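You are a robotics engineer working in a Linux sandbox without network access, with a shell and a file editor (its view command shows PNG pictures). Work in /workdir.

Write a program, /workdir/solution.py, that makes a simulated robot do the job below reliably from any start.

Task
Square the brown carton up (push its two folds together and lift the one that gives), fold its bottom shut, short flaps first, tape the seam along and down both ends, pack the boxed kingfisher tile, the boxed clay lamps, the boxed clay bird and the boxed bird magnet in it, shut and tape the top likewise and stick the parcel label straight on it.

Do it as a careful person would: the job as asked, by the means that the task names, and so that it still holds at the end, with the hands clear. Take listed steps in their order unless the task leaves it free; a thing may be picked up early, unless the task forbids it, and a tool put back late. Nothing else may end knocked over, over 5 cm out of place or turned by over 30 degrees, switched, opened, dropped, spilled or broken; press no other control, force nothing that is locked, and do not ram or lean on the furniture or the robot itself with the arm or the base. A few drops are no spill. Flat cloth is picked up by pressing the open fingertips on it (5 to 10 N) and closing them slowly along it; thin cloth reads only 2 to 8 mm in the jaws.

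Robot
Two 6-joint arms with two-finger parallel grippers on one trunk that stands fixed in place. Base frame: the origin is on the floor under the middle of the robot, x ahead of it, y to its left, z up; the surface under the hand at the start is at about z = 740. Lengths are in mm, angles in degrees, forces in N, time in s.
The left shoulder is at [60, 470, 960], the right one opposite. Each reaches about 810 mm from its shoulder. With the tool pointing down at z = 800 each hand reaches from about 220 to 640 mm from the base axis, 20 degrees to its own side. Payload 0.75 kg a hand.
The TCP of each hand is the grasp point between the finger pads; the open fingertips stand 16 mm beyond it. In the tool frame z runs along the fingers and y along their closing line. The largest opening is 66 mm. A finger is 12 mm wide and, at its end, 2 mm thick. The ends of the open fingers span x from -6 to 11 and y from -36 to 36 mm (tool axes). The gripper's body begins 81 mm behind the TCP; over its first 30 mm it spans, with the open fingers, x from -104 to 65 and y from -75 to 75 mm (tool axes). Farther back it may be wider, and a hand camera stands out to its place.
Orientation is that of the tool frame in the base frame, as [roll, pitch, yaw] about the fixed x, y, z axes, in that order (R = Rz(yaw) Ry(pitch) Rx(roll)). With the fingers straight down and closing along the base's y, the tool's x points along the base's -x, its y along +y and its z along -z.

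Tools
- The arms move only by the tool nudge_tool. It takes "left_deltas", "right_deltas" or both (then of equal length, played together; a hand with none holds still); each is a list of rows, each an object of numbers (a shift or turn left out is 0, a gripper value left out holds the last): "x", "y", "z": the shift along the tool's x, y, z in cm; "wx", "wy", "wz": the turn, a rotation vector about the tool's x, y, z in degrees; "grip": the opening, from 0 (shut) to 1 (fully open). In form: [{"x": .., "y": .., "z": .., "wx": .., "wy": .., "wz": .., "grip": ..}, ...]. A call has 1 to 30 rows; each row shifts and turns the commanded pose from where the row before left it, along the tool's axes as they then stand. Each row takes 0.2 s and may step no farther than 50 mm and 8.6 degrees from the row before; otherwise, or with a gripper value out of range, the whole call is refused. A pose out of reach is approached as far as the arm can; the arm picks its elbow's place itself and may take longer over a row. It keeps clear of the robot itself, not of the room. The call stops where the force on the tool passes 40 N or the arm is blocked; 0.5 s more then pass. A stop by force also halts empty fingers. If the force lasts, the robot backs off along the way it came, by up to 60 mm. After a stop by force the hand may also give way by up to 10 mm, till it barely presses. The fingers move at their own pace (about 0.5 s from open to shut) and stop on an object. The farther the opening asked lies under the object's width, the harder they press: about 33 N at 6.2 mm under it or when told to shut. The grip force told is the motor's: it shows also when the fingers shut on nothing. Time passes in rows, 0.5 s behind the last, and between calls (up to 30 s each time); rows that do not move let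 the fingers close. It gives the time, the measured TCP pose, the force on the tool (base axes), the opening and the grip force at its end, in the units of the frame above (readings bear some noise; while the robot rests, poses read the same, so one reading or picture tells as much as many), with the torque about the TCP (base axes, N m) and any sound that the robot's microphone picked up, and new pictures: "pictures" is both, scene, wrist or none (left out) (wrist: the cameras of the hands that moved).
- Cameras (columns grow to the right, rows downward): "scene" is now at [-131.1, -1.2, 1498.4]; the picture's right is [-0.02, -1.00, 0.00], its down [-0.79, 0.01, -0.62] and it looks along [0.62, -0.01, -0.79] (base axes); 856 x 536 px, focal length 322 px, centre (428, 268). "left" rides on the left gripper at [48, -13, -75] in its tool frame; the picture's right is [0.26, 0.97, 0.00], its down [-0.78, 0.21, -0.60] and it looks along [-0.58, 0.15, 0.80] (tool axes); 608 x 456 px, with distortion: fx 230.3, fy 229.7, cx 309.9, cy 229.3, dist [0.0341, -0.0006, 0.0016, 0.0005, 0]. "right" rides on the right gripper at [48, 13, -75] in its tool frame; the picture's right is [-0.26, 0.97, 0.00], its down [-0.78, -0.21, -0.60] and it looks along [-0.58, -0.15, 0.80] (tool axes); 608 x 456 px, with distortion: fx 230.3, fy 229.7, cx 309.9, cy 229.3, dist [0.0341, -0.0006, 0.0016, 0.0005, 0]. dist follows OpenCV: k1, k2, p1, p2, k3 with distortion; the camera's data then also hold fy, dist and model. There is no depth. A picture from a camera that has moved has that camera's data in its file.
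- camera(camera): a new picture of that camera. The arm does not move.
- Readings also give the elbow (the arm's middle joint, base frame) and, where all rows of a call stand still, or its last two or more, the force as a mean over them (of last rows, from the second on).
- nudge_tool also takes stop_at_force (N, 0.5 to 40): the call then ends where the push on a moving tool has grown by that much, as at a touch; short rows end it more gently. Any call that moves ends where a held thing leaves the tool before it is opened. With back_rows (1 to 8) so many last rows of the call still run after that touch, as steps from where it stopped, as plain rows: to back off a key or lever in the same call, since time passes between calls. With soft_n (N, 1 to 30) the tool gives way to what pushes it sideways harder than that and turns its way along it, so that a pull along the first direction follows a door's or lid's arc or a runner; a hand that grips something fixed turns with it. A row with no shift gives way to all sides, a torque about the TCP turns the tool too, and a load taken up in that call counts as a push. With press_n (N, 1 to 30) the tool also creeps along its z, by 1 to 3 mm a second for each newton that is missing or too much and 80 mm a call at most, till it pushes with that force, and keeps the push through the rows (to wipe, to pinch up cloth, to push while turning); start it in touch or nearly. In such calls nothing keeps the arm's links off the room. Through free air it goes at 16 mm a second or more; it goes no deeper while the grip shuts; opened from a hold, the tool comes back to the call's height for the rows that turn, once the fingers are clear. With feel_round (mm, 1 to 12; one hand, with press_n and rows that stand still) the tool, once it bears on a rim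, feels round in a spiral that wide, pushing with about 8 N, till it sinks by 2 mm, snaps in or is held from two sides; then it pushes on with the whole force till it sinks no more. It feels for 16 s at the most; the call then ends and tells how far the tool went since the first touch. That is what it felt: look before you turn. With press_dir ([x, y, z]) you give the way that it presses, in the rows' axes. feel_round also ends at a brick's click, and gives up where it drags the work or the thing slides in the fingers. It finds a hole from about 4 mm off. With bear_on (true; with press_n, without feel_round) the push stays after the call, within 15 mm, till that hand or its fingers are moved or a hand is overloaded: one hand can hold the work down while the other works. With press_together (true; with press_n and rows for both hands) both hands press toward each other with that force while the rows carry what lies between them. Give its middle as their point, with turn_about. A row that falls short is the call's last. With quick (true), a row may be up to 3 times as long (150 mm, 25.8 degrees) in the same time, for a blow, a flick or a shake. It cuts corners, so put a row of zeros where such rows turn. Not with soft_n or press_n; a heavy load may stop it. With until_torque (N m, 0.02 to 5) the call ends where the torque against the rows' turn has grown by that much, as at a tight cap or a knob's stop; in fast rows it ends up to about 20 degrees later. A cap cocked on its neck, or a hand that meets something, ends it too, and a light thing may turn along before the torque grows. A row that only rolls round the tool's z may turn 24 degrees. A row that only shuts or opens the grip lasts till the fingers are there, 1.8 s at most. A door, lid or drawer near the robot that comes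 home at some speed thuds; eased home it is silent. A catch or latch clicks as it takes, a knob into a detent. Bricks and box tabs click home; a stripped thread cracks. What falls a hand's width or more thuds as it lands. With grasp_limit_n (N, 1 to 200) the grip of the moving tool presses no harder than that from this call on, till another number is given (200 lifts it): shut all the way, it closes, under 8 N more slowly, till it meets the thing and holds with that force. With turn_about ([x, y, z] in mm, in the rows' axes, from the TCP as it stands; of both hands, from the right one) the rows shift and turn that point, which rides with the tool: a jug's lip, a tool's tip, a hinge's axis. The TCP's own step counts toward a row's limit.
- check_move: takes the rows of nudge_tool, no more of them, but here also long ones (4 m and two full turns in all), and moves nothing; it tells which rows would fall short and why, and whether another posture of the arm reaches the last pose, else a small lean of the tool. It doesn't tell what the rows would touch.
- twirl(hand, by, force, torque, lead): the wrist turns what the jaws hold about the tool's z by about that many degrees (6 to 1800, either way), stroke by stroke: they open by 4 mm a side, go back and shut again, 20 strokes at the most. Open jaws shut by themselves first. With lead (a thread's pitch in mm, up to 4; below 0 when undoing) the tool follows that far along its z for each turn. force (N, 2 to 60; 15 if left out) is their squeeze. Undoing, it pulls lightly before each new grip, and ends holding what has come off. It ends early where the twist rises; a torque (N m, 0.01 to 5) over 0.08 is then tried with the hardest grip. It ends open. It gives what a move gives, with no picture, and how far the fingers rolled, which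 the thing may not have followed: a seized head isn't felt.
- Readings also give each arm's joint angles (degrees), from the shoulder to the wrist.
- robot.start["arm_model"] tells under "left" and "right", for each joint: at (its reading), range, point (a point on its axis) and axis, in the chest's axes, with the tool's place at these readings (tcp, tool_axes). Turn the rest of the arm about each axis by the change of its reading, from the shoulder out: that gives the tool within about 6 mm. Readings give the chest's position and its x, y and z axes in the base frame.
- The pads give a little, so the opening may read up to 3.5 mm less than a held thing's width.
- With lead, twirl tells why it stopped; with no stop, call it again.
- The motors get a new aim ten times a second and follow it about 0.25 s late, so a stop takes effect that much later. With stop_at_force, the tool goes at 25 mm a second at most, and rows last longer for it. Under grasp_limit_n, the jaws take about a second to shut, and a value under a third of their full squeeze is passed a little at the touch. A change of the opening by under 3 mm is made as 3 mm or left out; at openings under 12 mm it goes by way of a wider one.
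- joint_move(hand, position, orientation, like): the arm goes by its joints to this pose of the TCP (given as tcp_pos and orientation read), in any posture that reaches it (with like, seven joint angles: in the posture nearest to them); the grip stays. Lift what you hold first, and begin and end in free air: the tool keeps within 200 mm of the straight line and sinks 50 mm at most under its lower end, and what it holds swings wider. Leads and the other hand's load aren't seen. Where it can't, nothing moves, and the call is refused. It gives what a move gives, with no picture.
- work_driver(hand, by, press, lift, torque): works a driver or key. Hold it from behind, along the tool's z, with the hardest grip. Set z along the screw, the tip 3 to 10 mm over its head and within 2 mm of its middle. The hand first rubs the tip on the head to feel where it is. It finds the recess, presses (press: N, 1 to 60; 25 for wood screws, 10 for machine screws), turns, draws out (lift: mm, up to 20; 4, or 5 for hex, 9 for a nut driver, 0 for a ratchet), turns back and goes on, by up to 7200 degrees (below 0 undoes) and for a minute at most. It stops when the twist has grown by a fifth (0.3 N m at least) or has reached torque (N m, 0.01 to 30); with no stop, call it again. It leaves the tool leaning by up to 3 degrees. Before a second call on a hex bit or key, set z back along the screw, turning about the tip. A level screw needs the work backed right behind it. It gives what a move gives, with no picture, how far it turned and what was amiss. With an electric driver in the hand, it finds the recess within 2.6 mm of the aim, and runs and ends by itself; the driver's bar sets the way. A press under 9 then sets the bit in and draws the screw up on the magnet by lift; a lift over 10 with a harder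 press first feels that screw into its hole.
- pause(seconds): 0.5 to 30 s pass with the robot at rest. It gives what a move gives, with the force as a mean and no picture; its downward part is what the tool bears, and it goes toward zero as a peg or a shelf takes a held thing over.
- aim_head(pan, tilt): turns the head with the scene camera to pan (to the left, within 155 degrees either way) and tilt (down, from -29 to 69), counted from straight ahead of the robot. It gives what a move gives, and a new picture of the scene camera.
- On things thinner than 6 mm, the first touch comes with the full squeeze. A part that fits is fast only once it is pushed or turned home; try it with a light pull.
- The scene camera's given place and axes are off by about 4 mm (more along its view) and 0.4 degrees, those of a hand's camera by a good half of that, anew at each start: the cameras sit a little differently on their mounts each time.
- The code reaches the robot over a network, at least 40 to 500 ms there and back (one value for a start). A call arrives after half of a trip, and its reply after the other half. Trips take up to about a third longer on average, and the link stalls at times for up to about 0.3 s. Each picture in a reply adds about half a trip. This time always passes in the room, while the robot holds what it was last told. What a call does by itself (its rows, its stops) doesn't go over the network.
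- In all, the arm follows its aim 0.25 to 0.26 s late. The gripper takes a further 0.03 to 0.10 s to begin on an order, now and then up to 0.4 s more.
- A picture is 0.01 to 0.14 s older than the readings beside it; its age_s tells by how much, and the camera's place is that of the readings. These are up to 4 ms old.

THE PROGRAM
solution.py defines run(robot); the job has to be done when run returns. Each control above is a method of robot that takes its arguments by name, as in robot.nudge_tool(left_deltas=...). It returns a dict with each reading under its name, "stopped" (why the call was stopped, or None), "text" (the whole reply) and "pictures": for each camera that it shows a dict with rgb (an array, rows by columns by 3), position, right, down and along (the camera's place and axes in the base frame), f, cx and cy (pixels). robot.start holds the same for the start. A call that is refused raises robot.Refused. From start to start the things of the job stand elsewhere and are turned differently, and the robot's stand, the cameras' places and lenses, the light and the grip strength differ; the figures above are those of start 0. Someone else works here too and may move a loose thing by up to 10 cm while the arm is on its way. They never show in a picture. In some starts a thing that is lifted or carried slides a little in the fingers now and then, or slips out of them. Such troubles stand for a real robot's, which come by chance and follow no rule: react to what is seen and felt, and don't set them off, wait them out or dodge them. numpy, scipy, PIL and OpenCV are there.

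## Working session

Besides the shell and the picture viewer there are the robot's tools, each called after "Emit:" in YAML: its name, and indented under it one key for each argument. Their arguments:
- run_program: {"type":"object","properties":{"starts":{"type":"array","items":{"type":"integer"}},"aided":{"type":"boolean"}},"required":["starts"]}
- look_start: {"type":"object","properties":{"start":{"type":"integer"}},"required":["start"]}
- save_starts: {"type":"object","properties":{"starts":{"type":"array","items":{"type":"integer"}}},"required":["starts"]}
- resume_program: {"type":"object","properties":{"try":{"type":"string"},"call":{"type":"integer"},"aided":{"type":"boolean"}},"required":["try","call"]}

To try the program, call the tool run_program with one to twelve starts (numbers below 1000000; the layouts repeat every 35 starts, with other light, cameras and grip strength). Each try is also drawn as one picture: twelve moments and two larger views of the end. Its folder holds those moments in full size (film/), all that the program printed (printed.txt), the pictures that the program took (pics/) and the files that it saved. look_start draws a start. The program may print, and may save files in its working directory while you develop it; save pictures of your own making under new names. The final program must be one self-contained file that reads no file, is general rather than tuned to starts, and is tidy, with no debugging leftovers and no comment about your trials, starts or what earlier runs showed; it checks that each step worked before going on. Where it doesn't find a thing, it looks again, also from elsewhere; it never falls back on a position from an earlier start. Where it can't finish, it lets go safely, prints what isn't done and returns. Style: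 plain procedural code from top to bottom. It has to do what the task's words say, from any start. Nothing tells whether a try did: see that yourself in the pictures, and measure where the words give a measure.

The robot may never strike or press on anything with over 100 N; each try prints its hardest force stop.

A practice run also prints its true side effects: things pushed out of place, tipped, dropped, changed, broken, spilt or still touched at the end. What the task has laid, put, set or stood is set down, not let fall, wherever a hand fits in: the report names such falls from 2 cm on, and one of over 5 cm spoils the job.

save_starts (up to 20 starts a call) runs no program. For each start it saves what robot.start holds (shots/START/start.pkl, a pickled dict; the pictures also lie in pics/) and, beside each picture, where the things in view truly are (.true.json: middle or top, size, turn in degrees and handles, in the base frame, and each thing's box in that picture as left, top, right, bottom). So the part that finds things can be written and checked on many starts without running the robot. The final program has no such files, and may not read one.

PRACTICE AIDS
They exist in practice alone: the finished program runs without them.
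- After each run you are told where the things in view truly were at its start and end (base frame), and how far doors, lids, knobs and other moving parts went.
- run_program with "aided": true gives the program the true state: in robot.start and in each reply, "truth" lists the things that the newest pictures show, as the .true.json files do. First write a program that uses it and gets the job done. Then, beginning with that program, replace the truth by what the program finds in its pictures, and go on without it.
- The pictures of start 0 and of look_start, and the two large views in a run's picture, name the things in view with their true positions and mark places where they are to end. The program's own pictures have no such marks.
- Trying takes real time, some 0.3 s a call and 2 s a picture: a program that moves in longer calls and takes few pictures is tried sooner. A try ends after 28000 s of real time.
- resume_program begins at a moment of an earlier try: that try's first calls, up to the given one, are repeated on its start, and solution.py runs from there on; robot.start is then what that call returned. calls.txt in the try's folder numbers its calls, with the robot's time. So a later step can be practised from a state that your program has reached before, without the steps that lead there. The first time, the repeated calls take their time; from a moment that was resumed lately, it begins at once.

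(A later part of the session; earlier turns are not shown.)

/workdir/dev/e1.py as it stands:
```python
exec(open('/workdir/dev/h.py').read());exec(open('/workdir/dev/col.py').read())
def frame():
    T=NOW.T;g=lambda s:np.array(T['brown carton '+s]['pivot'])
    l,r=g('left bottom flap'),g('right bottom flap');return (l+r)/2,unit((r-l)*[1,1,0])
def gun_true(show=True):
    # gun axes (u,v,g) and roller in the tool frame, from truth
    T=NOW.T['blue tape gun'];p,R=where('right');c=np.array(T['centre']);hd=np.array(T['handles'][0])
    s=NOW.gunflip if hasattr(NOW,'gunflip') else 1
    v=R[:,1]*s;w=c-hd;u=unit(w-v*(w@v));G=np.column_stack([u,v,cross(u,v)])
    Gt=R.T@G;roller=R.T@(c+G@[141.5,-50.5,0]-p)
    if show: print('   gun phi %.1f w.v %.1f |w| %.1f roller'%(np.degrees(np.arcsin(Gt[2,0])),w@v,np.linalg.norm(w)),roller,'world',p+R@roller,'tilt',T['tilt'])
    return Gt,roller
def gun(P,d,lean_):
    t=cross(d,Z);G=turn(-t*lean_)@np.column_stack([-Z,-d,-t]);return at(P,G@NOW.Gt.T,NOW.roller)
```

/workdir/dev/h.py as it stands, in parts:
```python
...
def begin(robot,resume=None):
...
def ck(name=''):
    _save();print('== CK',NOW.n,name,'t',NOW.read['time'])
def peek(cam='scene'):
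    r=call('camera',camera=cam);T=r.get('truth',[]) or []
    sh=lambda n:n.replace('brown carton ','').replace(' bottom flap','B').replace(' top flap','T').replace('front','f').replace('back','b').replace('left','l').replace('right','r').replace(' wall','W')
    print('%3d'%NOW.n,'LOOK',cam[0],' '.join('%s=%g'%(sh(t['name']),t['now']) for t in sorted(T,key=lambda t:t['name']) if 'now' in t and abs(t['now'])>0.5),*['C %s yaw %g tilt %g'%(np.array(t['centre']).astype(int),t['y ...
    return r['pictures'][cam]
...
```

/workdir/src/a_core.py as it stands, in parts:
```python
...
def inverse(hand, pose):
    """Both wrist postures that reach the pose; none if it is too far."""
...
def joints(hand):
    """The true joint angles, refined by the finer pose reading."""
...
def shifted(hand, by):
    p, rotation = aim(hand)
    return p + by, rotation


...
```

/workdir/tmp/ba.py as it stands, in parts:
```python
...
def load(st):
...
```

Emit:
resume_program:
  try: "runs/037_start1"
  call: 148
  aided: true

```text
start 1: the program crashed; ended at 291 s after 13 calls; force stops 0; side effects: sh gun is still touched; sh carton back bottom is still touched; sh carton front bottom is still touched; picture: runs/038_start1/film.png
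truly, at the start (base frame, mm): brown carton middle [426.0, 110.0, 742.0], turned -88.0 degrees; boxed kingfisher tile middle [507.0, 516.0, 765.0], turned 157.0 degrees; brown carton inside top [382.0, 109.0, 818.0], turned -88.0 degrees; boxed clay lamps middle [310.0, 370.0, 767.0], turned 96.0 degrees; boxed clay bird middle [347.0, 485.0, 770.0], turned -3.0 degrees; boxed bird magnet middle [396.0, 339.0, 763.0], turned 55.0 degrees; parcel label middle [429.0, -378.0, 827.0], turned -92.0 degrees; brown carton back bottom flap middle [343.0, -43.0, 751.0], turned to 0.0 degrees (shut 90.0, open 0.0); brown carton back wall middle [432.0, -40.0, 751.0], turned to 178.0 degrees (shut 90.0, open 0.0); brown carton front bottom flap middle [338.0, 107.0, 742.0], turned to 0.0 degrees (shut 90.0, open 0.0); brown carton left bottom flap middle [340.0, 137.0, 748.0], turned to 0.0 degrees (shut 90.0, open 0.0); brown carton left wall middle [425.0, 140.0, 748.0], turned to 2.0 degrees (shut 90.0, open 0.0); brown carton back top flap middle [521.0, -36.0, 751.0], turned to 0.0 degrees (shut 90.0, open 0.0); brown carton front top flap middle [515.0, 114.0, 742.0], turned to 0.0 degrees (shut 90.0, open 0.0); brown carton left top flap middle [510.0, 144.0, 748.0], turned to 0.0 degrees (shut 90.0, open 0.0); order ware board middle [430.0, 384.0, 746.0], turned -88.0 degrees
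truly, at the end (base frame, mm): brown carton middle [307.0, 7.0, 866.0], turned -79.0 degrees; boxed kingfisher tile middle [507.0, 516.0, 765.0], turned 157.0 degrees; brown carton inside top [383.0, 21.0, 911.0], turned -79.0 degrees; boxed clay lamps middle [310.0, 370.0, 767.0], turned 96.0 degrees; boxed clay bird middle [347.0, 486.0, 770.0], turned -3.0 degrees; boxed bird magnet middle [396.0, 339.0, 763.0], turned 55.0 degrees; parcel label middle [429.0, -378.0, 827.0], turned -92.0 degrees; brown carton left bottom flap middle [370.0, 87.0, 913.0], turned to 90.0 degrees (shut 90.0, open 0.0); brown carton front bottom flap middle [345.0, 14.0, 917.0], turned to 90.3 degrees (shut 90.0, open 0.0); brown carton back bottom flap middle [422.0, 25.0, 917.0], turned to 90.2 degrees (shut 90.0, open 0.0); blue tape gun middle [426.0, -229.0, 981.0], turned 101.0 degrees; brown carton left wall middle [364.0, 125.0, 866.0], turned to 88.8 degrees (shut 90.0, open 0.0); brown carton back wall middle [459.0, 32.0, 866.0], turned to 91.2 degrees (shut 90.0, open 0.0); brown carton right bottom flap middle [396.0, -48.0, 913.0], turned to 90.0 degrees (shut 90.0, open 0.0); brown carton left top flap middle [364.0, 125.0, 781.0], turned to -0.0 degrees (shut 90.0, open 0.0); brown carton right wall middle [403.0, -85.0, 867.0], turned to 88.8 degrees (shut 90.0, open 0.0)
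truly, parts that move: brown carton back bottom flap turns from 90 (shut) to 0 (open) degrees: 0 at the start, 0 to 90.2 on the way, 90.2 at the end; brown carton back wall turns from 90 (shut) to 0 (open) degrees: 178 at the start, 91.2 to 178 on the way, 91.2 at the end; brown carton front bottom flap turns from 90 (shut) to 0 (open) degrees: 0 at the start, 0 to 90.3 on the way, 90.3 at the end; brown carton left bottom flap turns from 90 (shut) to 0 (open) degrees: 0 at the start, 0 to 90 on the way, 90 at the end; brown carton left wall turns from 90 (shut) to 0 (open) degrees: 2 at the start, 2 to 88.8 on the way, 88.8 at the end; brown carton back top flap turns from 90 (shut) to 0 (open) degrees: 0 at the start, -0.8 to 0 on the way, -0.8 at the end; brown carton front top flap turns from 90 (shut) to 0 (open) degrees: 0 at the start, 0 to 2 on the way, 1.4 at the end; brown carton left top flap turns from 90 (shut) to 0 (open) degrees: 0 at the start, 0 to 0 on the way, -0 at the end
   gun phi 39.3 w.v 19.9 |w| 95.3 roller [-152.6  -33.   112.4] world [527.4 -95.  898.3] tilt 129
149 l tip [372.2  69.6 924.5] miss [-1.2 -3.5  4.5] F [ 2.7 -3.3 12.9] g 64.9
150 r tip [ 409.  -125.1  864.4] miss [-1.1 -1.  -2.6] F [ 0.8  0.3 -1.6] g 21.8
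151 r tip [ 407.1 -124.   866.1] miss [-2.9  0.  -0.9] F [ 0.6 -0.5 -7.9] g 21.8
152 r tip [ 411.8 -123.7  867.4] miss [1.7 0.4 0.4] F [ 5.   0.9 -7.3] g 21.8
153 r tip [ 410.5 -124.3  867.3] miss [ 0.4 -0.3  0.3] F [-3.7 -0.4 -1.6] g 21.8
[  7.5   8.  139.3 127.8  48.2  92.5]
154 LOOK s bB=90.1 bW=91.3 fB=90.3 lB=90 lW=88.7 rB=90 C [307   7 866] yaw -80 tilt 90
   gun phi 39.7 w.v 20.4 |w| 94.9 roller [-155.   -33.2  114.5] world [ 410.  -121.5  865.9] tilt 89
155 r tip [ 407.1 -100.1  866.7] miss [ 1.6 -0.7 -0.3] F [-2.3 -2.5 -3. ] g 21.8
156 LOOK s bB=90.1 bW=91.3 fB=90.3 lB=90 lW=88.7 rB=90 C [307   7 866] yaw -80 tilt 90
   gun phi 39.6 w.v 21.0 |w| 95.6 roller [-155.5  -32.5  114.3] world [406.2 -97.6 864.5] tilt 89
157 r tip [407.9 -99.8 865.7] miss [ 2.4 -0.3 -1.3] F [-0.8 -5.4 -2.4] g 21.8
158 LOOK s bB=90.2 bW=91.2 fB=90.3 lB=90 lW=88.8 rB=90 C [307   7 866] yaw -80 tilt 90
   gun phi 38.7 w.v 20.9 |w| 95.0 roller [-157.1  -32.6  111.7] world [404.1 -98.1 863.8] tilt 89
== CK 158 wall t 285.2
159 r tip [404.2 -99.2 913.6] miss [-1.3  0.2 -3.4] F [ 1.7 -3.7 -8. ] g 21.8
160 LOOK s bB=90.2 bW=91.2 fB=90.3 lB=90 lW=88.8 rB=90 rW=88.8 C [307   7 866] yaw -80 tilt 90
   gun phi 39.7 w.v 20.7 |w| 94.9 roller [-154.7  -33.   114. ] world [403.6 -97.2 912.1] tilt 89
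161 r tip [401.6 -97.7 916.4] miss [-3.6 -0.3 -8.3] F [ 1.9 -2.7 -6.5] g 21.8
Traceback (most recent call last):
  File "solution.py", line 16, in run
    go(right=gun(E+o*15.5,d,l),push={'right':-o*5},speed=30,spin=20)
    ~~^^^^^^^^^^^^^^^^^^^^^^^^^^^^^^^^^^^^^^^^^^^^^^^^^^^^^^^^^^^^^^
  File "/workdir/src/a_core.py", line 268, in go
    raise Failed("a pose is out of reach")
<run_path>.Failed: a pose is out of reach
```

```bash
cd /workdir && ls runs/038_start1/film && python3 dev/sheet.py 038 scene 2 2.4 380 130 640 320 && python3 - <<'E'
import cv2,glob,numpy as np
f=sorted(glob.glob('/workdir/runs/038_start1/film/*'))[-1];a=cv2.imread('/workdir/tmp/a.png');b=cv2.imread(f);print(b.shape)
E
```

```text
00_247s.png
01_260s.png
02_260s.png
03_274s.png
04_281s.png
05_281s.png
06_283s.png
07_283s.png
08_285s.png
09_289s.png
10_289s.png
11_291s.png
/workdir/runs/038_start1 4
(400, 640, 3)
```

View /workdir/tmp/a.png

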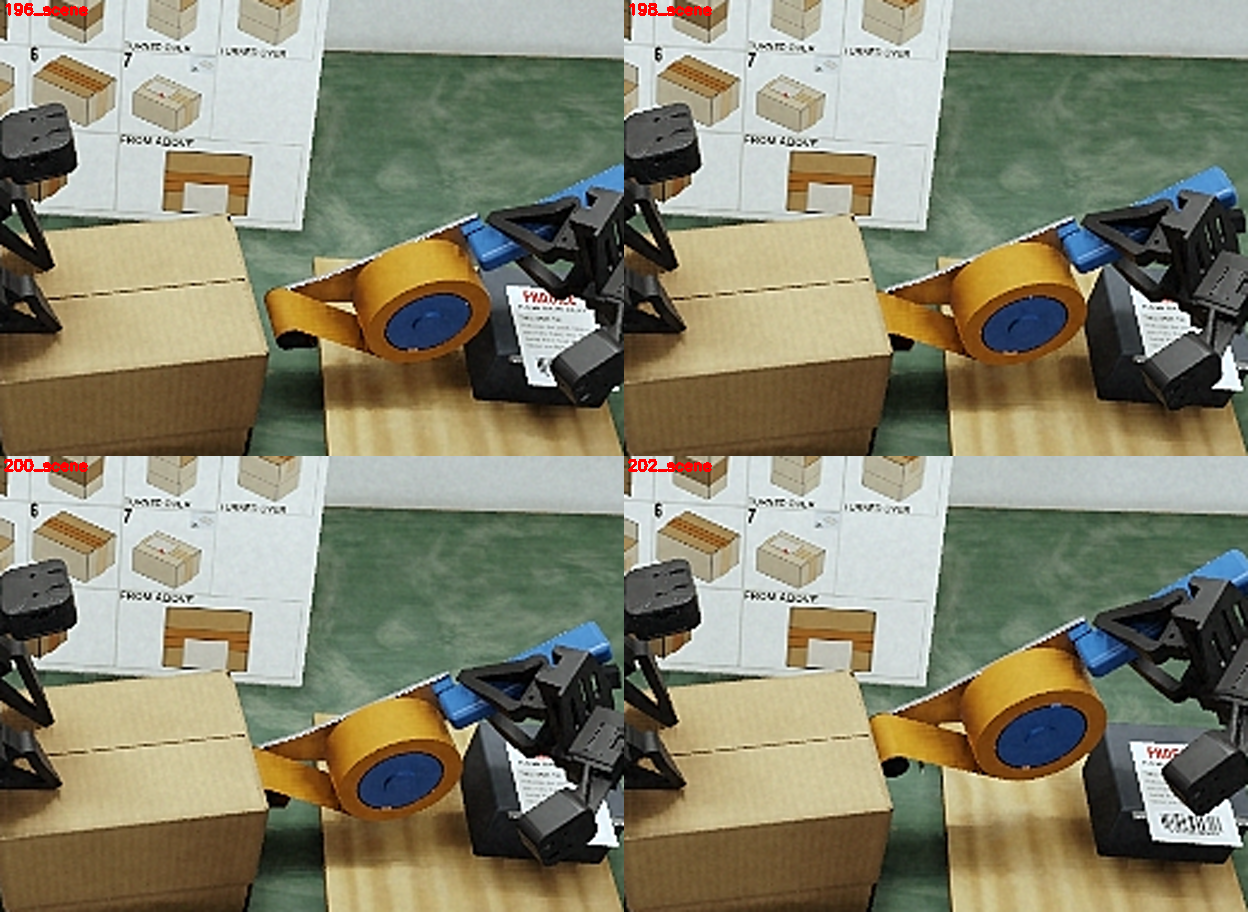

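```bash
cd /workdir && cat > tmp/s3.py <<'E'
exec(open('/workdir/dev/e1.py').read())
class R0: start={}
f=open('/workdir/runs/038_start1/states.pkl','rb')
try:
    while True: d=pickle.load(f)
except EOFError: pass
NOW.__dict__.update(d[1]);C,e=NOW.C,NOW.e;d=-e
W=C+e*120.5-Z*50
for P,l in ((W+e*60,-30),(W,-60),(W,-45),(W,-30),(W+Z*50,-45),(W+Z*50,-30),(C+e*105+Z*15,-15),(C+e*105+Z*15,0),(C+Z*15,-15),(C+Z*15,0),(C-e*105+Z*15,-15)):
    print(P,l,inverse('right',gun(P,d,l)))
E
python3 tmp/s3.py
```

```text
[ 416.5 -158.5  867. ] -30 [array([ 22.3, -10.5, 128.7,  58. ,  10.4, 153.3]), array([  22.3,  -10.5,  128.7, -122. ,  -10.4,  -26.7])]
[405.5 -99.5 867. ] -60 [array([ 13. ,   8. , 139.3, 134. ,  45.8,  90.1]), array([ 13. ,   8. , 139.3, -46. , -45.8, -89.9])]
[405.5 -99.5 867. ] -45 [array([ 22.2,  -3.5, 134.3, 127.4,  20.8,  94.5]), array([ 22.2,  -3.5, 134.3, -52.6, -20.8, -85.5])]
[405.5 -99.5 867. ] -30 [array([  34.1,   -7.1,  125.2,  -11.8,    5.4, -130.8]), array([ 34.1,  -7.1, 125.2, 168.2,  -5.4,  49.2])]
[405.5 -99.5 917. ] -45 [array([ 22.2,  -9.8, 129.5,  96.4,  16.5, 127.2]), array([ 22.2,  -9.8, 129.5, -83.6, -16.5, -52.8])]
[405.5 -99.5 917. ] -30 [array([  34.1,  -11.1,  118.9,   -4.1,   15.5, -138.6]), array([ 34.1, -11.1, 118.9, 175.9, -15.5,  41.4])]
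[402.7 -84.2 932. ] -15 [array([  48.2,   -4.8,  101.6,  -33.2,   38.8, -117.4]), array([ 48.2,  -4.8, 101.6, 146.8, -38.8,  62.6])]
[402.7 -84.2 932. ] 0 [array([  57.7,    5.2,   85.8,  -42.3,   57.5, -119.6]), array([ 57.7,   5.2,  85.8, 137.7, -57.5,  60.4])]
[383.5  19.  932. ] -15 [array([  60.1,    8.9,   84.6,  -40.1,   48.4, -106.5]), array([ 60.1,   8.9,  84.6, 139.9, -48.4,  73.5])]
[383.5  19.  932. ] 0 [array([  66.5,   22.8,   60.7,  -43.3,   69. , -118.2]), array([ 66.5,  22.8,  60.7, 136.7, -69. ,  61.8])]
[364.3 122.2 932. ] -15 [array([  68.1,   27.4,   56.9,  -40.4,   60.6, -106.3]), array([ 68.1,  27.4,  56.9, 139.6, -60.6,  73.7])]
```

```bash
cd /workdir && cat > solution.py <<'E'
exec(open('/workdir/dev/e1.py').read())
def run(robot):
    begin(robot,('037_start1',148))
    NOW.Gt,NOW.roller=gun_true();ARM['right'].push_at=NOW.roller;ARM['right'].load_at=NOW.roller*.35
    C,e=NOW.C,NOW.e;d=-e
    go(left=shifted('left',-Z*4),push={'left':-Z*12})
    W=C+e*(108.5+12)-Z*50
    go(right=[gun(W+e*50,d,-10),gun(W+e*15,d,-12)]);print(joints('right'))
    go(right=gun(W,d,-12),speed=30);peek();gun_true()
    go(right=gun(W,d,-12),push={'right':d*5},rest=4);peek();gun_true()
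    ck('wall')
    go(right=gun(W+Z*50,d,-12),speed=30);peek();gun_true()
    E=C+e*105+Z*0
    for a in (30,60,90):
        o=e*cos(a)+Z*sin(a)
        go(right=gun(E+o*15.5,d,-12),push={'right':-o*5},speed=30,spin=20)
    peek();gun_true()
    go(right=gun(C+e*50+Z*15.5,d,-12),push={'right':-Z*8},speed=40);peek();gun_true();peek('left')
    go(right=gun(C+e*10+Z*15.5,d,-12),speed=40);peek();gun_true();peek('left')
E
```

```text
(no output)
```

Emit:
resume_program:
  try: "runs/037_start1"
  call: 148
  aided: true

```text
start 1: the program ran to its end; ended at 294 s after 18 calls; force stops 0; side effects: sh gun is still touched; sh carton back bottom is still touched; sh carton front bottom is still touched; picture: runs/039_start1/film.png
truly, at the start (base frame, mm): brown carton middle [426.0, 110.0, 742.0], turned -88.0 degrees; boxed kingfisher tile middle [507.0, 516.0, 765.0], turned 157.0 degrees; brown carton inside top [382.0, 109.0, 818.0], turned -88.0 degrees; boxed clay lamps middle [310.0, 370.0, 767.0], turned 96.0 degrees; boxed clay bird middle [347.0, 485.0, 770.0], turned -3.0 degrees; boxed bird magnet middle [396.0, 339.0, 763.0], turned 55.0 degrees; parcel label middle [429.0, -378.0, 827.0], turned -92.0 degrees; brown carton back bottom flap middle [343.0, -43.0, 751.0], turned to 0.0 degrees (shut 90.0, open 0.0); brown carton back wall middle [432.0, -40.0, 751.0], turned to 178.0 degrees (shut 90.0, open 0.0); brown carton front bottom flap middle [338.0, 107.0, 742.0], turned to 0.0 degrees (shut 90.0, open 0.0); brown carton left bottom flap middle [340.0, 137.0, 748.0], turned to 0.0 degrees (shut 90.0, open 0.0); brown carton left wall middle [425.0, 140.0, 748.0], turned to 2.0 degrees (shut 90.0, open 0.0);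 brown carton back top flap middle [521.0, -36.0, 751.0], turned to 0.0 degrees (shut 90.0, open 0.0); brown carton front top flap middle [515.0, 114.0, 742.0], turned to 0.0 degrees (shut 90.0, open 0.0); brown carton left top flap middle [510.0, 144.0, 748.0], turned to 0.0 degrees (shut 90.0, open 0.0); order ware board middle [430.0, 384.0, 746.0], turned -88.0 degrees
truly, at the end (base frame, mm): brown carton middle [309.0, 8.0, 867.0], turned -79.0 degrees; boxed kingfisher tile middle [507.0, 516.0, 765.0], turned 157.0 degrees; brown carton inside top [384.0, 23.0, 911.0], turned -79.0 degrees; boxed clay lamps middle [310.0, 370.0, 767.0], turned 96.0 degrees; boxed clay bird middle [347.0, 486.0, 770.0], turned -3.0 degrees; boxed bird magnet middle [396.0, 339.0, 763.0], turned 55.0 degrees; parcel label middle [429.0, -378.0, 827.0], turned -92.0 degrees; brown carton left bottom flap middle [371.0, 89.0, 913.0], turned to 90.0 degrees (shut 90.0, open 0.0); brown carton front bottom flap middle [346.0, 16.0, 917.0], turned to 90.3 degrees (shut 90.0, open 0.0); brown carton back bottom flap middle [423.0, 27.0, 917.0], turned to 90.3 degrees (shut 90.0, open 0.0); blue tape gun middle [418.0, -113.0, 1050.0], turned -97.0 degrees; brown carton left wall middle [365.0, 126.0, 866.0], turned to 88.8 degrees (shut 90.0, open 0.0); brown carton back wall middle [460.0, 34.0, 867.0], turned to 91.2 degrees (shut 90.0, open 0.0); brown carton right bottom flap middle [398.0, -46.0, 914.0], turned to 90.0 degrees (shut 90.0, open 0.0); brown carton left top flap middle [365.0, 126.0, 781.0], turned to -0.0 degrees (shut 90.0, open 0.0); brown carton right wall middle [405.0, -84.0, 867.0], turned to 88.8 degrees (shut 90.0, open 0.0)
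truly, parts that move: brown carton back bottom flap turns from 90 (shut) to 0 (open) degrees: 0 at the start, 0 to 90.3 on the way, 90.3 at the end; brown carton back wall turns from 90 (shut) to 0 (open) degrees: 178 at the start, 91.2 to 178 on the way, 91.2 at the end; brown carton front bottom flap turns from 90 (shut) to 0 (open) degrees: 0 at the start, 0 to 90.3 on the way, 90.3 at the end; brown carton left bottom flap turns from 90 (shut) to 0 (open) degrees: 0 at the start, 0 to 90 on the way, 90 at the end; brown carton left wall turns from 90 (shut) to 0 (open) degrees: 2 at the start, 2 to 88.8 on the way, 88.8 at the end; brown carton back top flap turns from 90 (shut) to 0 (open) degrees: 0 at the start, 0 to 0 on the way, 0 at the end; brown carton front top flap turns from 90 (shut) to 0 (open) degrees: 0 at the start, 0 to 0 on the way, 0 at the end; brown carton left top flap turns from 90 (shut) to 0 (open) degrees: 0 at the start, 0 to 0 on the way, -0 at the end
   gun phi 39.3 w.v 19.9 |w| 95.3 roller [-152.6  -33.   112.4] world [527.4 -95.  898.3] tilt 129
149 l tip [372.3  69.8 924.5] miss [-1.1 -3.3  4.5] F [ 2.5 -3.2 12.7] g 64.9
150 r tip [ 409.  -112.9  866.2] miss [ 0.8  1.3 -0.8] F [-2.6 -3.4 -4.7] g 21.8
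[ 46.3  -3.9 112.4 136.  -30.   72.2]
151 r tip [406.1 -97.5 867.6] miss [0.6 2.  0.6] F [-2.5 -3.6 -4.9] g 21.8
152 LOOK s bB=89.9 bW=91.3 fB=90.3 lB=90 lW=88.7 rB=90 rW=88.7 C [308   7 866] yaw -80 tilt 90
   gun phi 39.9 w.v 20.4 |w| 95.0 roller [-154.1  -32.5  113.8] world [406.2 -97.6 865.5] tilt 90
153 r tip [404.  -93.6 868.3] miss [-1.5  5.9  1.3] F [-1.6 -5.8 -4.8] g 21.8
154 LOOK s bB=90.1 bW=91.3 fB=90.3 lB=90 lW=88.7 rB=90 rW=88.7 C [307   7 866] yaw -80 tilt 90
   gun phi 39.9 w.v 20.5 |w| 95.0 roller [-154.1  -32.7  113.3] world [403.6 -93.6 866.6] tilt 90
== CK 154 wall t 280.2
155 r tip [401.1 -93.3 915.7] miss [-4.4  6.2 -1.3] F [ 1.6 -2.2 -7.8] g 21.8
156 LOOK s bB=90.1 bW=91.2 fB=90.3 lB=90 lW=88.8 rB=90 rW=88.8 C [307   7 866] yaw -80 tilt 90
   gun phi 39.3 w.v 22.0 |w| 95.0 roller [-155.6  -32.   112.1] world [399.1 -94.3 913.4] tilt 90
157 r tip [400.5 -92.9 921.3] miss [-4.6  4.5 -3.4] F [ 0.3 -2.7 -6.9] g 21.8
158 r tip [400.  -91.5 925. ] miss [-4.1  0.4 -5.4] F [-2.4 -5.5 -4.8] g 21.8
159 r tip [402.3 -92.2 921.8] miss [ -0.4  -8.  -10.7] F [-2.3 -5.6 -5.8] g 21.8
160 LOOK s bB=90.2 bW=91.2 fB=90.3 lB=90 lW=88.8 rB=90 rW=88.8 C [307   7 866] yaw -80 tilt 90
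   gun phi 39.4 w.v 20.8 |w| 95.1 roller [-155.2  -32.5  112.4] world [400.6 -92.7 919.8] tilt 90
161 r tip [402.  -60.4 911.8] miss [  9.4 -30.3 -20.7] F [ -0.3 -11.4  -5.9] g 24.2
162 LOOK s bB=90.3 bW=91.2 fB=90.3 lB=90 lW=88.8 rB=90 rW=88.8 C [307   7 866] yaw -79 tilt 90
   gun phi 37.8 w.v 35.7 |w| 94.7 roller [-156.2  -22.2  106. ] world [397.1 -72.6 912. ] tilt 87
163 LOOK l bB=90.3 bW=91.2 fB=90.3 lB=90 lW=88.8 rB=90 rW=88.8 C [307   7 866] yaw -79 tilt 90
164 r tip [406.1 -38.  909.6] miss [ 20.8 -47.2 -22.9] F [  0.2 -18.1  -5.1] g 27.9
165 LOOK s bB=90.3 bW=91.2 fB=90.3 lB=90 lW=88.8 rB=90 rW=88.8 C [309   8 867] yaw -79 tilt 90
   gun phi 36.8 w.v 43.0 |w| 95.0 roller [-156.4  -15.9  102.8] world [400.  -56.9 911.8] tilt 83
166 LOOK l bB=90.3 bW=91.2 fB=90.3 lB=90 lW=88.8 rB=90 rW=88.8 C [309   8 867] yaw -79 tilt 90
```

```bash
cd /workdir && ls && cat src/a_core.py
```

```text
dev
pics
runs
shots
solution.py
src
start0
state
tmp
"""Square up a flat carton, tape its bottom, pack four boxed goods, tape its top and label it.

Lengths are in mm, angles in degrees, forces in N. A pose is (position, rotation matrix).
"""
from types import SimpleNamespace

import cv2
import numpy as np
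import scipy.sparse as sparse
from scipy.optimize import least_squares, minimize
from scipy.sparse.csgraph import connected_components
from scipy.spatial.transform import Rotation

X, Y, Z = np.eye(3)
HANDS = ("left", "right")
TABLE = 740.0
NOW = SimpleNamespace()  # the robot, its newest readings and what is known of the scene
ARM = {}                 # per hand: calibration, aim and command


class Failed(Exception):
    """A step did not work and could not be mended."""


# ---------------------------------------------------------------- geometry

def unit(v):
    v = np.asarray(v, float)
    return v / np.linalg.norm(v)


def cross(a, b):
    return np.array([a[1] * b[2] - a[2] * b[1], a[2] * b[0] - a[0] * b[2], a[0] * b[1] - a[1] * b[0]])


def sin(a):
    return np.sin(np.radians(a))


def cos(a):
    return np.cos(np.radians(a))


def wrap(a, period=360):
    return (a + period / 2) % period - period / 2


def azimuth(v):
    return np.degrees(np.arctan2(v[1], v[0]))


def rot_y(a):
    c, s = cos(a), sin(a)
    return np.array([[c, 0, s], [0, 1, 0], [-s, 0, c]])


def rot_z(a):
    c, s = cos(a), sin(a)
    return np.array([[c, -s, 0], [s, c, 0], [0, 0, 1]])


def turn(vector):
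    return Rotation.from_rotvec(vector, degrees=True).as_matrix()


def turn_of(matrix):
    return Rotation.from_matrix(matrix).as_rotvec(degrees=True)


def tool(along, x=None, y=None):
    """The tool's rotation with its fingers along a direction and its x or y near another."""
    z = unit(along)
    y = cross(z, x) if y is None else np.asarray(y, float)
    y = unit(y - z * (y @ z))
    return np.column_stack([cross(y, z), y, z])


def at(point, rotation, own):
    """The pose that brings the tool's point `own` to `point`."""
    return np.asarray(point, float) - rotation @ own, rotation


# ---------------------------------------------------------------- the arms

SHOULDER = {"left": np.array([60.0, 470, 960]), "right": np.array([60.0, -470, 960])}
MIRROR = {"left": -1, "right": 1}
UPPER_ARM, ELBOW_SET, FOREARM, WRIST_TO_TCP = 305.85, 11.23, 300.0, 199.7
JOINT_LOW = np.array([-175, -104, 18, -175, -105, -175.0])
JOINT_HIGH = np.array([175, 70, 178, 175, 126, 175.0])
FRICTION = np.array([0.12, 0.5, 0.1, 0.13, 0.12, 0.15])  # lag of each joint, degrees
FRICTION_PER_LOAD = 0.075                                # further lag per N m
SAG = np.array([0, 0.17, 0.09, 0.5, 0.25, 0])            # degrees per N m of the arm's weight
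GIVE = np.array([0.35, 0.235, 0.155, 0.85, 0.45, 1.5])   # degrees per N m of outer load
TIP = np.array([0, 0, 16.0])                             # between the fingertips, tool axes


def links(hand, q):
    """TCP pose, elbow, wrist centre and joint axes for joint angles q."""
    s = MIRROR[hand]
    base = rot_z(s * q[0])
    elbow = SHOULDER[hand] + base @ rot_y(q[1] + ELBOW_SET)[:, 2] * UPPER_ARM
    fore = base @ rot_y(q[1] + q[2])
    wrist = elbow + fore[:, 2] * FOREARM
    rolled = fore @ rot_z(s * q[3])
    rotation = rolled @ rot_y(q[4]) @ rot_z(s * q[5])
    axes = np.array([s * Z, base[:, 1], base[:, 1], s * fore[:, 2], rolled[:, 1], s * rotation[:, 2]])
    return wrist + rotation[:, 2] * WRIST_TO_TCP, rotation, elbow, wrist, axes


def forward(hand, q):
    return links(hand, q)[:2]


def inverse(hand, pose):
    """Both wrist postures that reach the pose; none if it is too far."""
    s = MIRROR[hand]
    w = pose[0] - pose[1][:, 2] * WRIST_TO_TCP - SHOULDER[hand]
    c = (w @ w - UPPER_ARM ** 2 - FOREARM ** 2) / (2 * UPPER_ARM * FOREARM)
    if abs(c) > 1:
        return []
    bend = np.degrees(np.arccos(c))
    lean = np.degrees(np.arctan2(np.hypot(w[0], w[1]), w[2]) - np.arctan2(FOREARM * sin(bend), UPPER_ARM + FOREARM * c))
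    m = (rot_z(azimuth(w)) @ rot_y(lean + bend)).T @ pose[1]
    q4, q5, q6 = azimuth(m[:, 2]), np.degrees(np.arccos(np.clip(m[2, 2], -1, 1))), azimuth([-m[2, 0], m[2, 1]])
    arm = [s * azimuth(w), lean - ELBOW_SET, bend + ELBOW_SET]
    return [np.array(arm + [s * q4, q5, s * q6]), np.array(arm + [s * wrap(q4 + 180), -q5, s * wrap(q6 + 180)])]


def nearest(hand, pose, near):
    options = [near + wrap(q - near) for q in inverse(hand, pose)]
    return min(options, key=lambda q: np.abs(q - near).sum(), default=None)


def margin(q):
    return -99 if q is None else np.minimum(q - JOINT_LOW, JOINT_HIGH - q).min()


def command_for(hand, q, way, push):
    """The pose to ask for so that the soft joints come to q while the tool exerts `push`."""
    arm = ARM[hand]
    p, rotation, elbow, wrist, axes = links(hand, q)
    pivots = np.array([SHOULDER[hand], SHOULDER[hand], elbow, wrist, wrist, wrist])

    def torque(point, force):
        return (np.cross(point - pivots, force) * axes).sum(1) / 1000

    weight = (torque((SHOULDER[hand] + elbow) / 2, -7.85 * Z) * (np.arange(6) < 2)
              + torque((elbow + wrist) / 2, -7.85 * Z) * (np.arange(6) < 3)
              + torque(wrist + 90 * rotation[:, 2], -8.8 * Z))
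    outer = torque(p + rotation @ arm.load_at, -arm.load * Z) + torque(p + rotation @ arm.push_at, -push)
    lag = way * (FRICTION + FRICTION_PER_LOAD * np.abs(weight + outer))
    return q - arm.offset + lag - SAG * weight - GIVE * outer + arm.trim


def call(name, **arguments):
    reply = getattr(NOW.robot, name)(**arguments)
    NOW.read = {key: value for key, value in NOW.read.items() if "mean" not in key}
    NOW.read.update({key: value for key, value in reply.items() if key != "pictures"})
    return reply


def joints_read(hand):
    return np.delete(np.array(NOW.read[hand + "_joint angles"], float), 2)


def pose_read(hand):
    rotation = Rotation.from_euler("xyz", NOW.read[hand + "_orientation"], degrees=True).as_matrix()
    return np.array(NOW.read[hand + "_tcp_pos"], float), rotation


def joints(hand):
    """The true joint angles, refined by the finer pose reading."""
    rough = joints_read(hand)
    fine = nearest(hand, pose_read(hand), rough)
    if fine is None or np.abs(fine - rough).max() > 0.5:
        fine = rough
    return fine + ARM[hand].offset


def where(hand, own=None):
    """The true pose of the tool, or the true place of one of its points."""
    p, rotation = forward(hand, joints(hand))
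    return (p, rotation) if own is None else p + rotation @ own


def aim(hand):
    return forward(hand, ARM[hand].q)


def shifted(hand, by):
    p, rotation = aim(hand)
    return p + by, rotation


def force(hand):
    return np.array(NOW.read.get(hand + "_mean force") or NOW.read[hand + "_contact_force"], float)


def opening(hand):
    return NOW.read[hand + "_grip_width"]


def rebase(hand):
    """Take the place where the hand is as its aim and command, as the robot does after a stop."""
    arm = ARM[hand]
    arm.q, arm.command = joints(hand), pose_read(hand)
    arm.way, arm.trim, arm.push = np.zeros(6), np.zeros(6), np.zeros(3)


def play(paths, grip=None, push=None, rest=2, **options):
    """Run the hands along equally long lists of joint angles. True unless the robot stopped them."""
    commands = {}
    for hand, path in paths.items():
        arm = ARM[hand]
        before, after = arm.push, np.asarray((push or {}).get(hand, arm.push), float)
        commands[hand] = [arm.command]
        for k, q in enumerate(path):
            step = q - arm.q
            arm.way = np.clip(arm.way + step / 0.1, -1, 1)
            arm.trim = arm.trim * np.exp(-np.abs(step) / 12)
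            arm.q, arm.push = q, before + (after - before) * (k + 1) / len(path)
            commands[hand].append(forward(hand, command_for(hand, q, arm.way, arm.push)))
        arm.command = commands[hand][-1]
    rows = {hand: [] for hand in paths}
    for k in range(len(commands[hand]) - 1):
        steps = {h: (c[k][1].T @ (c[k + 1][0] - c[k][0]), turn_of(c[k][1].T @ c[k + 1][1])) for h, c in commands.items()}
        parts = 1 + int(max(max(np.linalg.norm(s) / 49, np.linalg.norm(w) / 8.5) for s, w in steps.values()))
        for h, (s, w) in steps.items():
            for i in range(parts):
                values = np.r_[turn(w * i / parts).T @ s / parts / 10, w / parts]
                rows[h].append(dict(zip(("x", "y", "z", "wx", "wy", "wz"), map(float, values))))
    for hand in rows:
        rows[hand] += [{} for _ in range(rest)]
        if grip and hand in grip:
            rows[hand][0]["grip"] = float(np.clip(grip[hand] / 66, 0, 1))
    for first in range(0, len(rows[hand]), 30):
        reply = call("nudge_tool", **{h + "_deltas": r[first:first + 30] for h, r in rows.items()}, **options)
        if reply["stopped"]:
            for h in paths:
                rebase(h)
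            return False
    return True


def trace(routes, speed, spin, starts=None):
    """Joint paths that lead the hands together on straight lines through their poses; None if out of reach."""
    routes = {h: r if isinstance(r, list) else [r] for h, r in routes.items()}
    paths = {h: [starts[h] if starts else ARM[h].q] for h in routes}
    for k in range(max(map(len, routes.values()))):
        legs = {}
        for h, route in routes.items():
            (p, rotation), goal = forward(h, paths[h][-1]), route[min(k, len(route) - 1)]
            legs[h] = p, rotation, goal[0] - p, turn_of(rotation.T @ goal[1])
        count = max(1, int(np.ceil(5 * max(max(np.linalg.norm(s) / speed, np.linalg.norm(w) / spin) for _, _, s, w in legs.values()) - 0.05)))
        for h, (p, rotation, s, w) in legs.items():
            for share in np.arange(1, count + 1) / count:
                q = nearest(h, (p + s * share, rotation @ turn(w * share)), paths[h][-1])
                if margin(q) < min(0, margin(paths[h][0])):
                    return None
                paths[h].append(q)
    return {h: path[1:] for h, path in paths.items()}


def go(left=None, right=None, speed=150, spin=35, **options):
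    """Move along straight lines through a pose or a list of poses for each hand."""
    paths = trace({h: r for h, r in zip(HANDS, (left, right)) if r is not None}, speed, spin)
    if paths is None:
        raise Failed("a pose is out of reach")
    return play(paths, **options)


def posture(hand, pose):
    """The joint angles for a pose, with the forearm rolled least; None if out of reach."""
    return min((q for q in inverse(hand, pose) if margin(q) > 2), key=lambda q: abs(q[3]), default=None)


def swing(left=None, right=None, **options):
    """Move by the joints to a pose or to joint angles for each hand."""
    goals = {h: posture(h, g) if isinstance(g, tuple) else g for h, g in zip(HANDS, (left, right)) if g is not None}
    if any(q is None for q in goals.values()):
        raise Failed("a pose is out of reach")
    count = 1
    for h, q in goals.items():
        poses = [forward(h, ARM[h].q + (q - ARM[h].q) * share) for share in np.linspace(0, 1, 9)]
        for a, b in zip(poses, poses[1:]):
            count = max(count, 8 * np.linalg.norm(a[0] - b[0]) / 44, 8 * np.linalg.norm(turn_of(a[1].T @ b[1])) / 8)
        count = max(count, np.abs(q - ARM[h].q).max() / 11)
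    shares = np.linspace(0, 1, int(np.ceil(count)) + 1)[1:]
    return play({h: [ARM[h].q + (q - ARM[h].q) * share for share in shares] for h, q in goals.items()}, **options)


def miss(hand, own=TIP):
    """How far a point of the tool lies from its aim."""
    p, rotation = aim(hand)
    return where(hand, own) - p - rotation @ own


def settle(*hands, within=1.0, own=TIP, tries=3):
    """In free air, trim the commands till the tools are at their aims."""
    for _ in range(tries):
        off = [h for h in hands if np.linalg.norm(miss(h, own)) > within]
        if not off:
            break
        for hand in off:
            arm = ARM[hand]
            rest = np.clip(arm.q - joints(hand), -1.5, 1.5)
            matters = np.abs(rest) > 0.06
            arm.way = np.where(matters, np.sign(rest), arm.way)
            arm.trim = arm.trim + rest * matters * 0.9
        play({h: [ARM[h].q] for h in off}, rest=1)


def jaws(limit=200, **widths):
    """Open or shut the grippers to so many mm, pressing no harder than the limit."""
    rows = {h + "_deltas": [{"grip": float(np.clip(w / 66, 0, 1))}, {}] for h, w in widths.items()}
    call("nudge_tool", grasp_limit_n=limit, **rows)


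def anchor(hand, q):
    """Send the arm to joint angles by an absolute command, so that the command is known exactly."""
    arm = ARM[hand]
    arm.way = np.where(np.abs(q - arm.q) > 0.3, np.sign(q - arm.q), arm.way)
    arm.q, arm.trim, arm.push = q, np.zeros(6), np.zeros(3)
    asked = command_for(hand, q, arm.way, arm.push)
    arm.command = forward(hand, asked)
    angles = Rotation.from_matrix(arm.command[1]).as_euler("xyz", degrees=True)
    reply = call("joint_move", hand=hand, position=arm.command[0].tolist(), orientation=angles.tolist(),
                 like=np.insert(asked, 2, 0).tolist())
    if reply["stopped"]:
        rebase(hand)


def wake(robot):
    NOW.robot, NOW.read = robot, {key: value for key, value in robot.start.items() if key != "pictures"}
    for hand in HANDS:
        ARM[hand] = SimpleNamespace(offset=np.zeros(6), load=0.0, load_at=np.zeros(3), push_at=TIP)
        rebase(hand)
```

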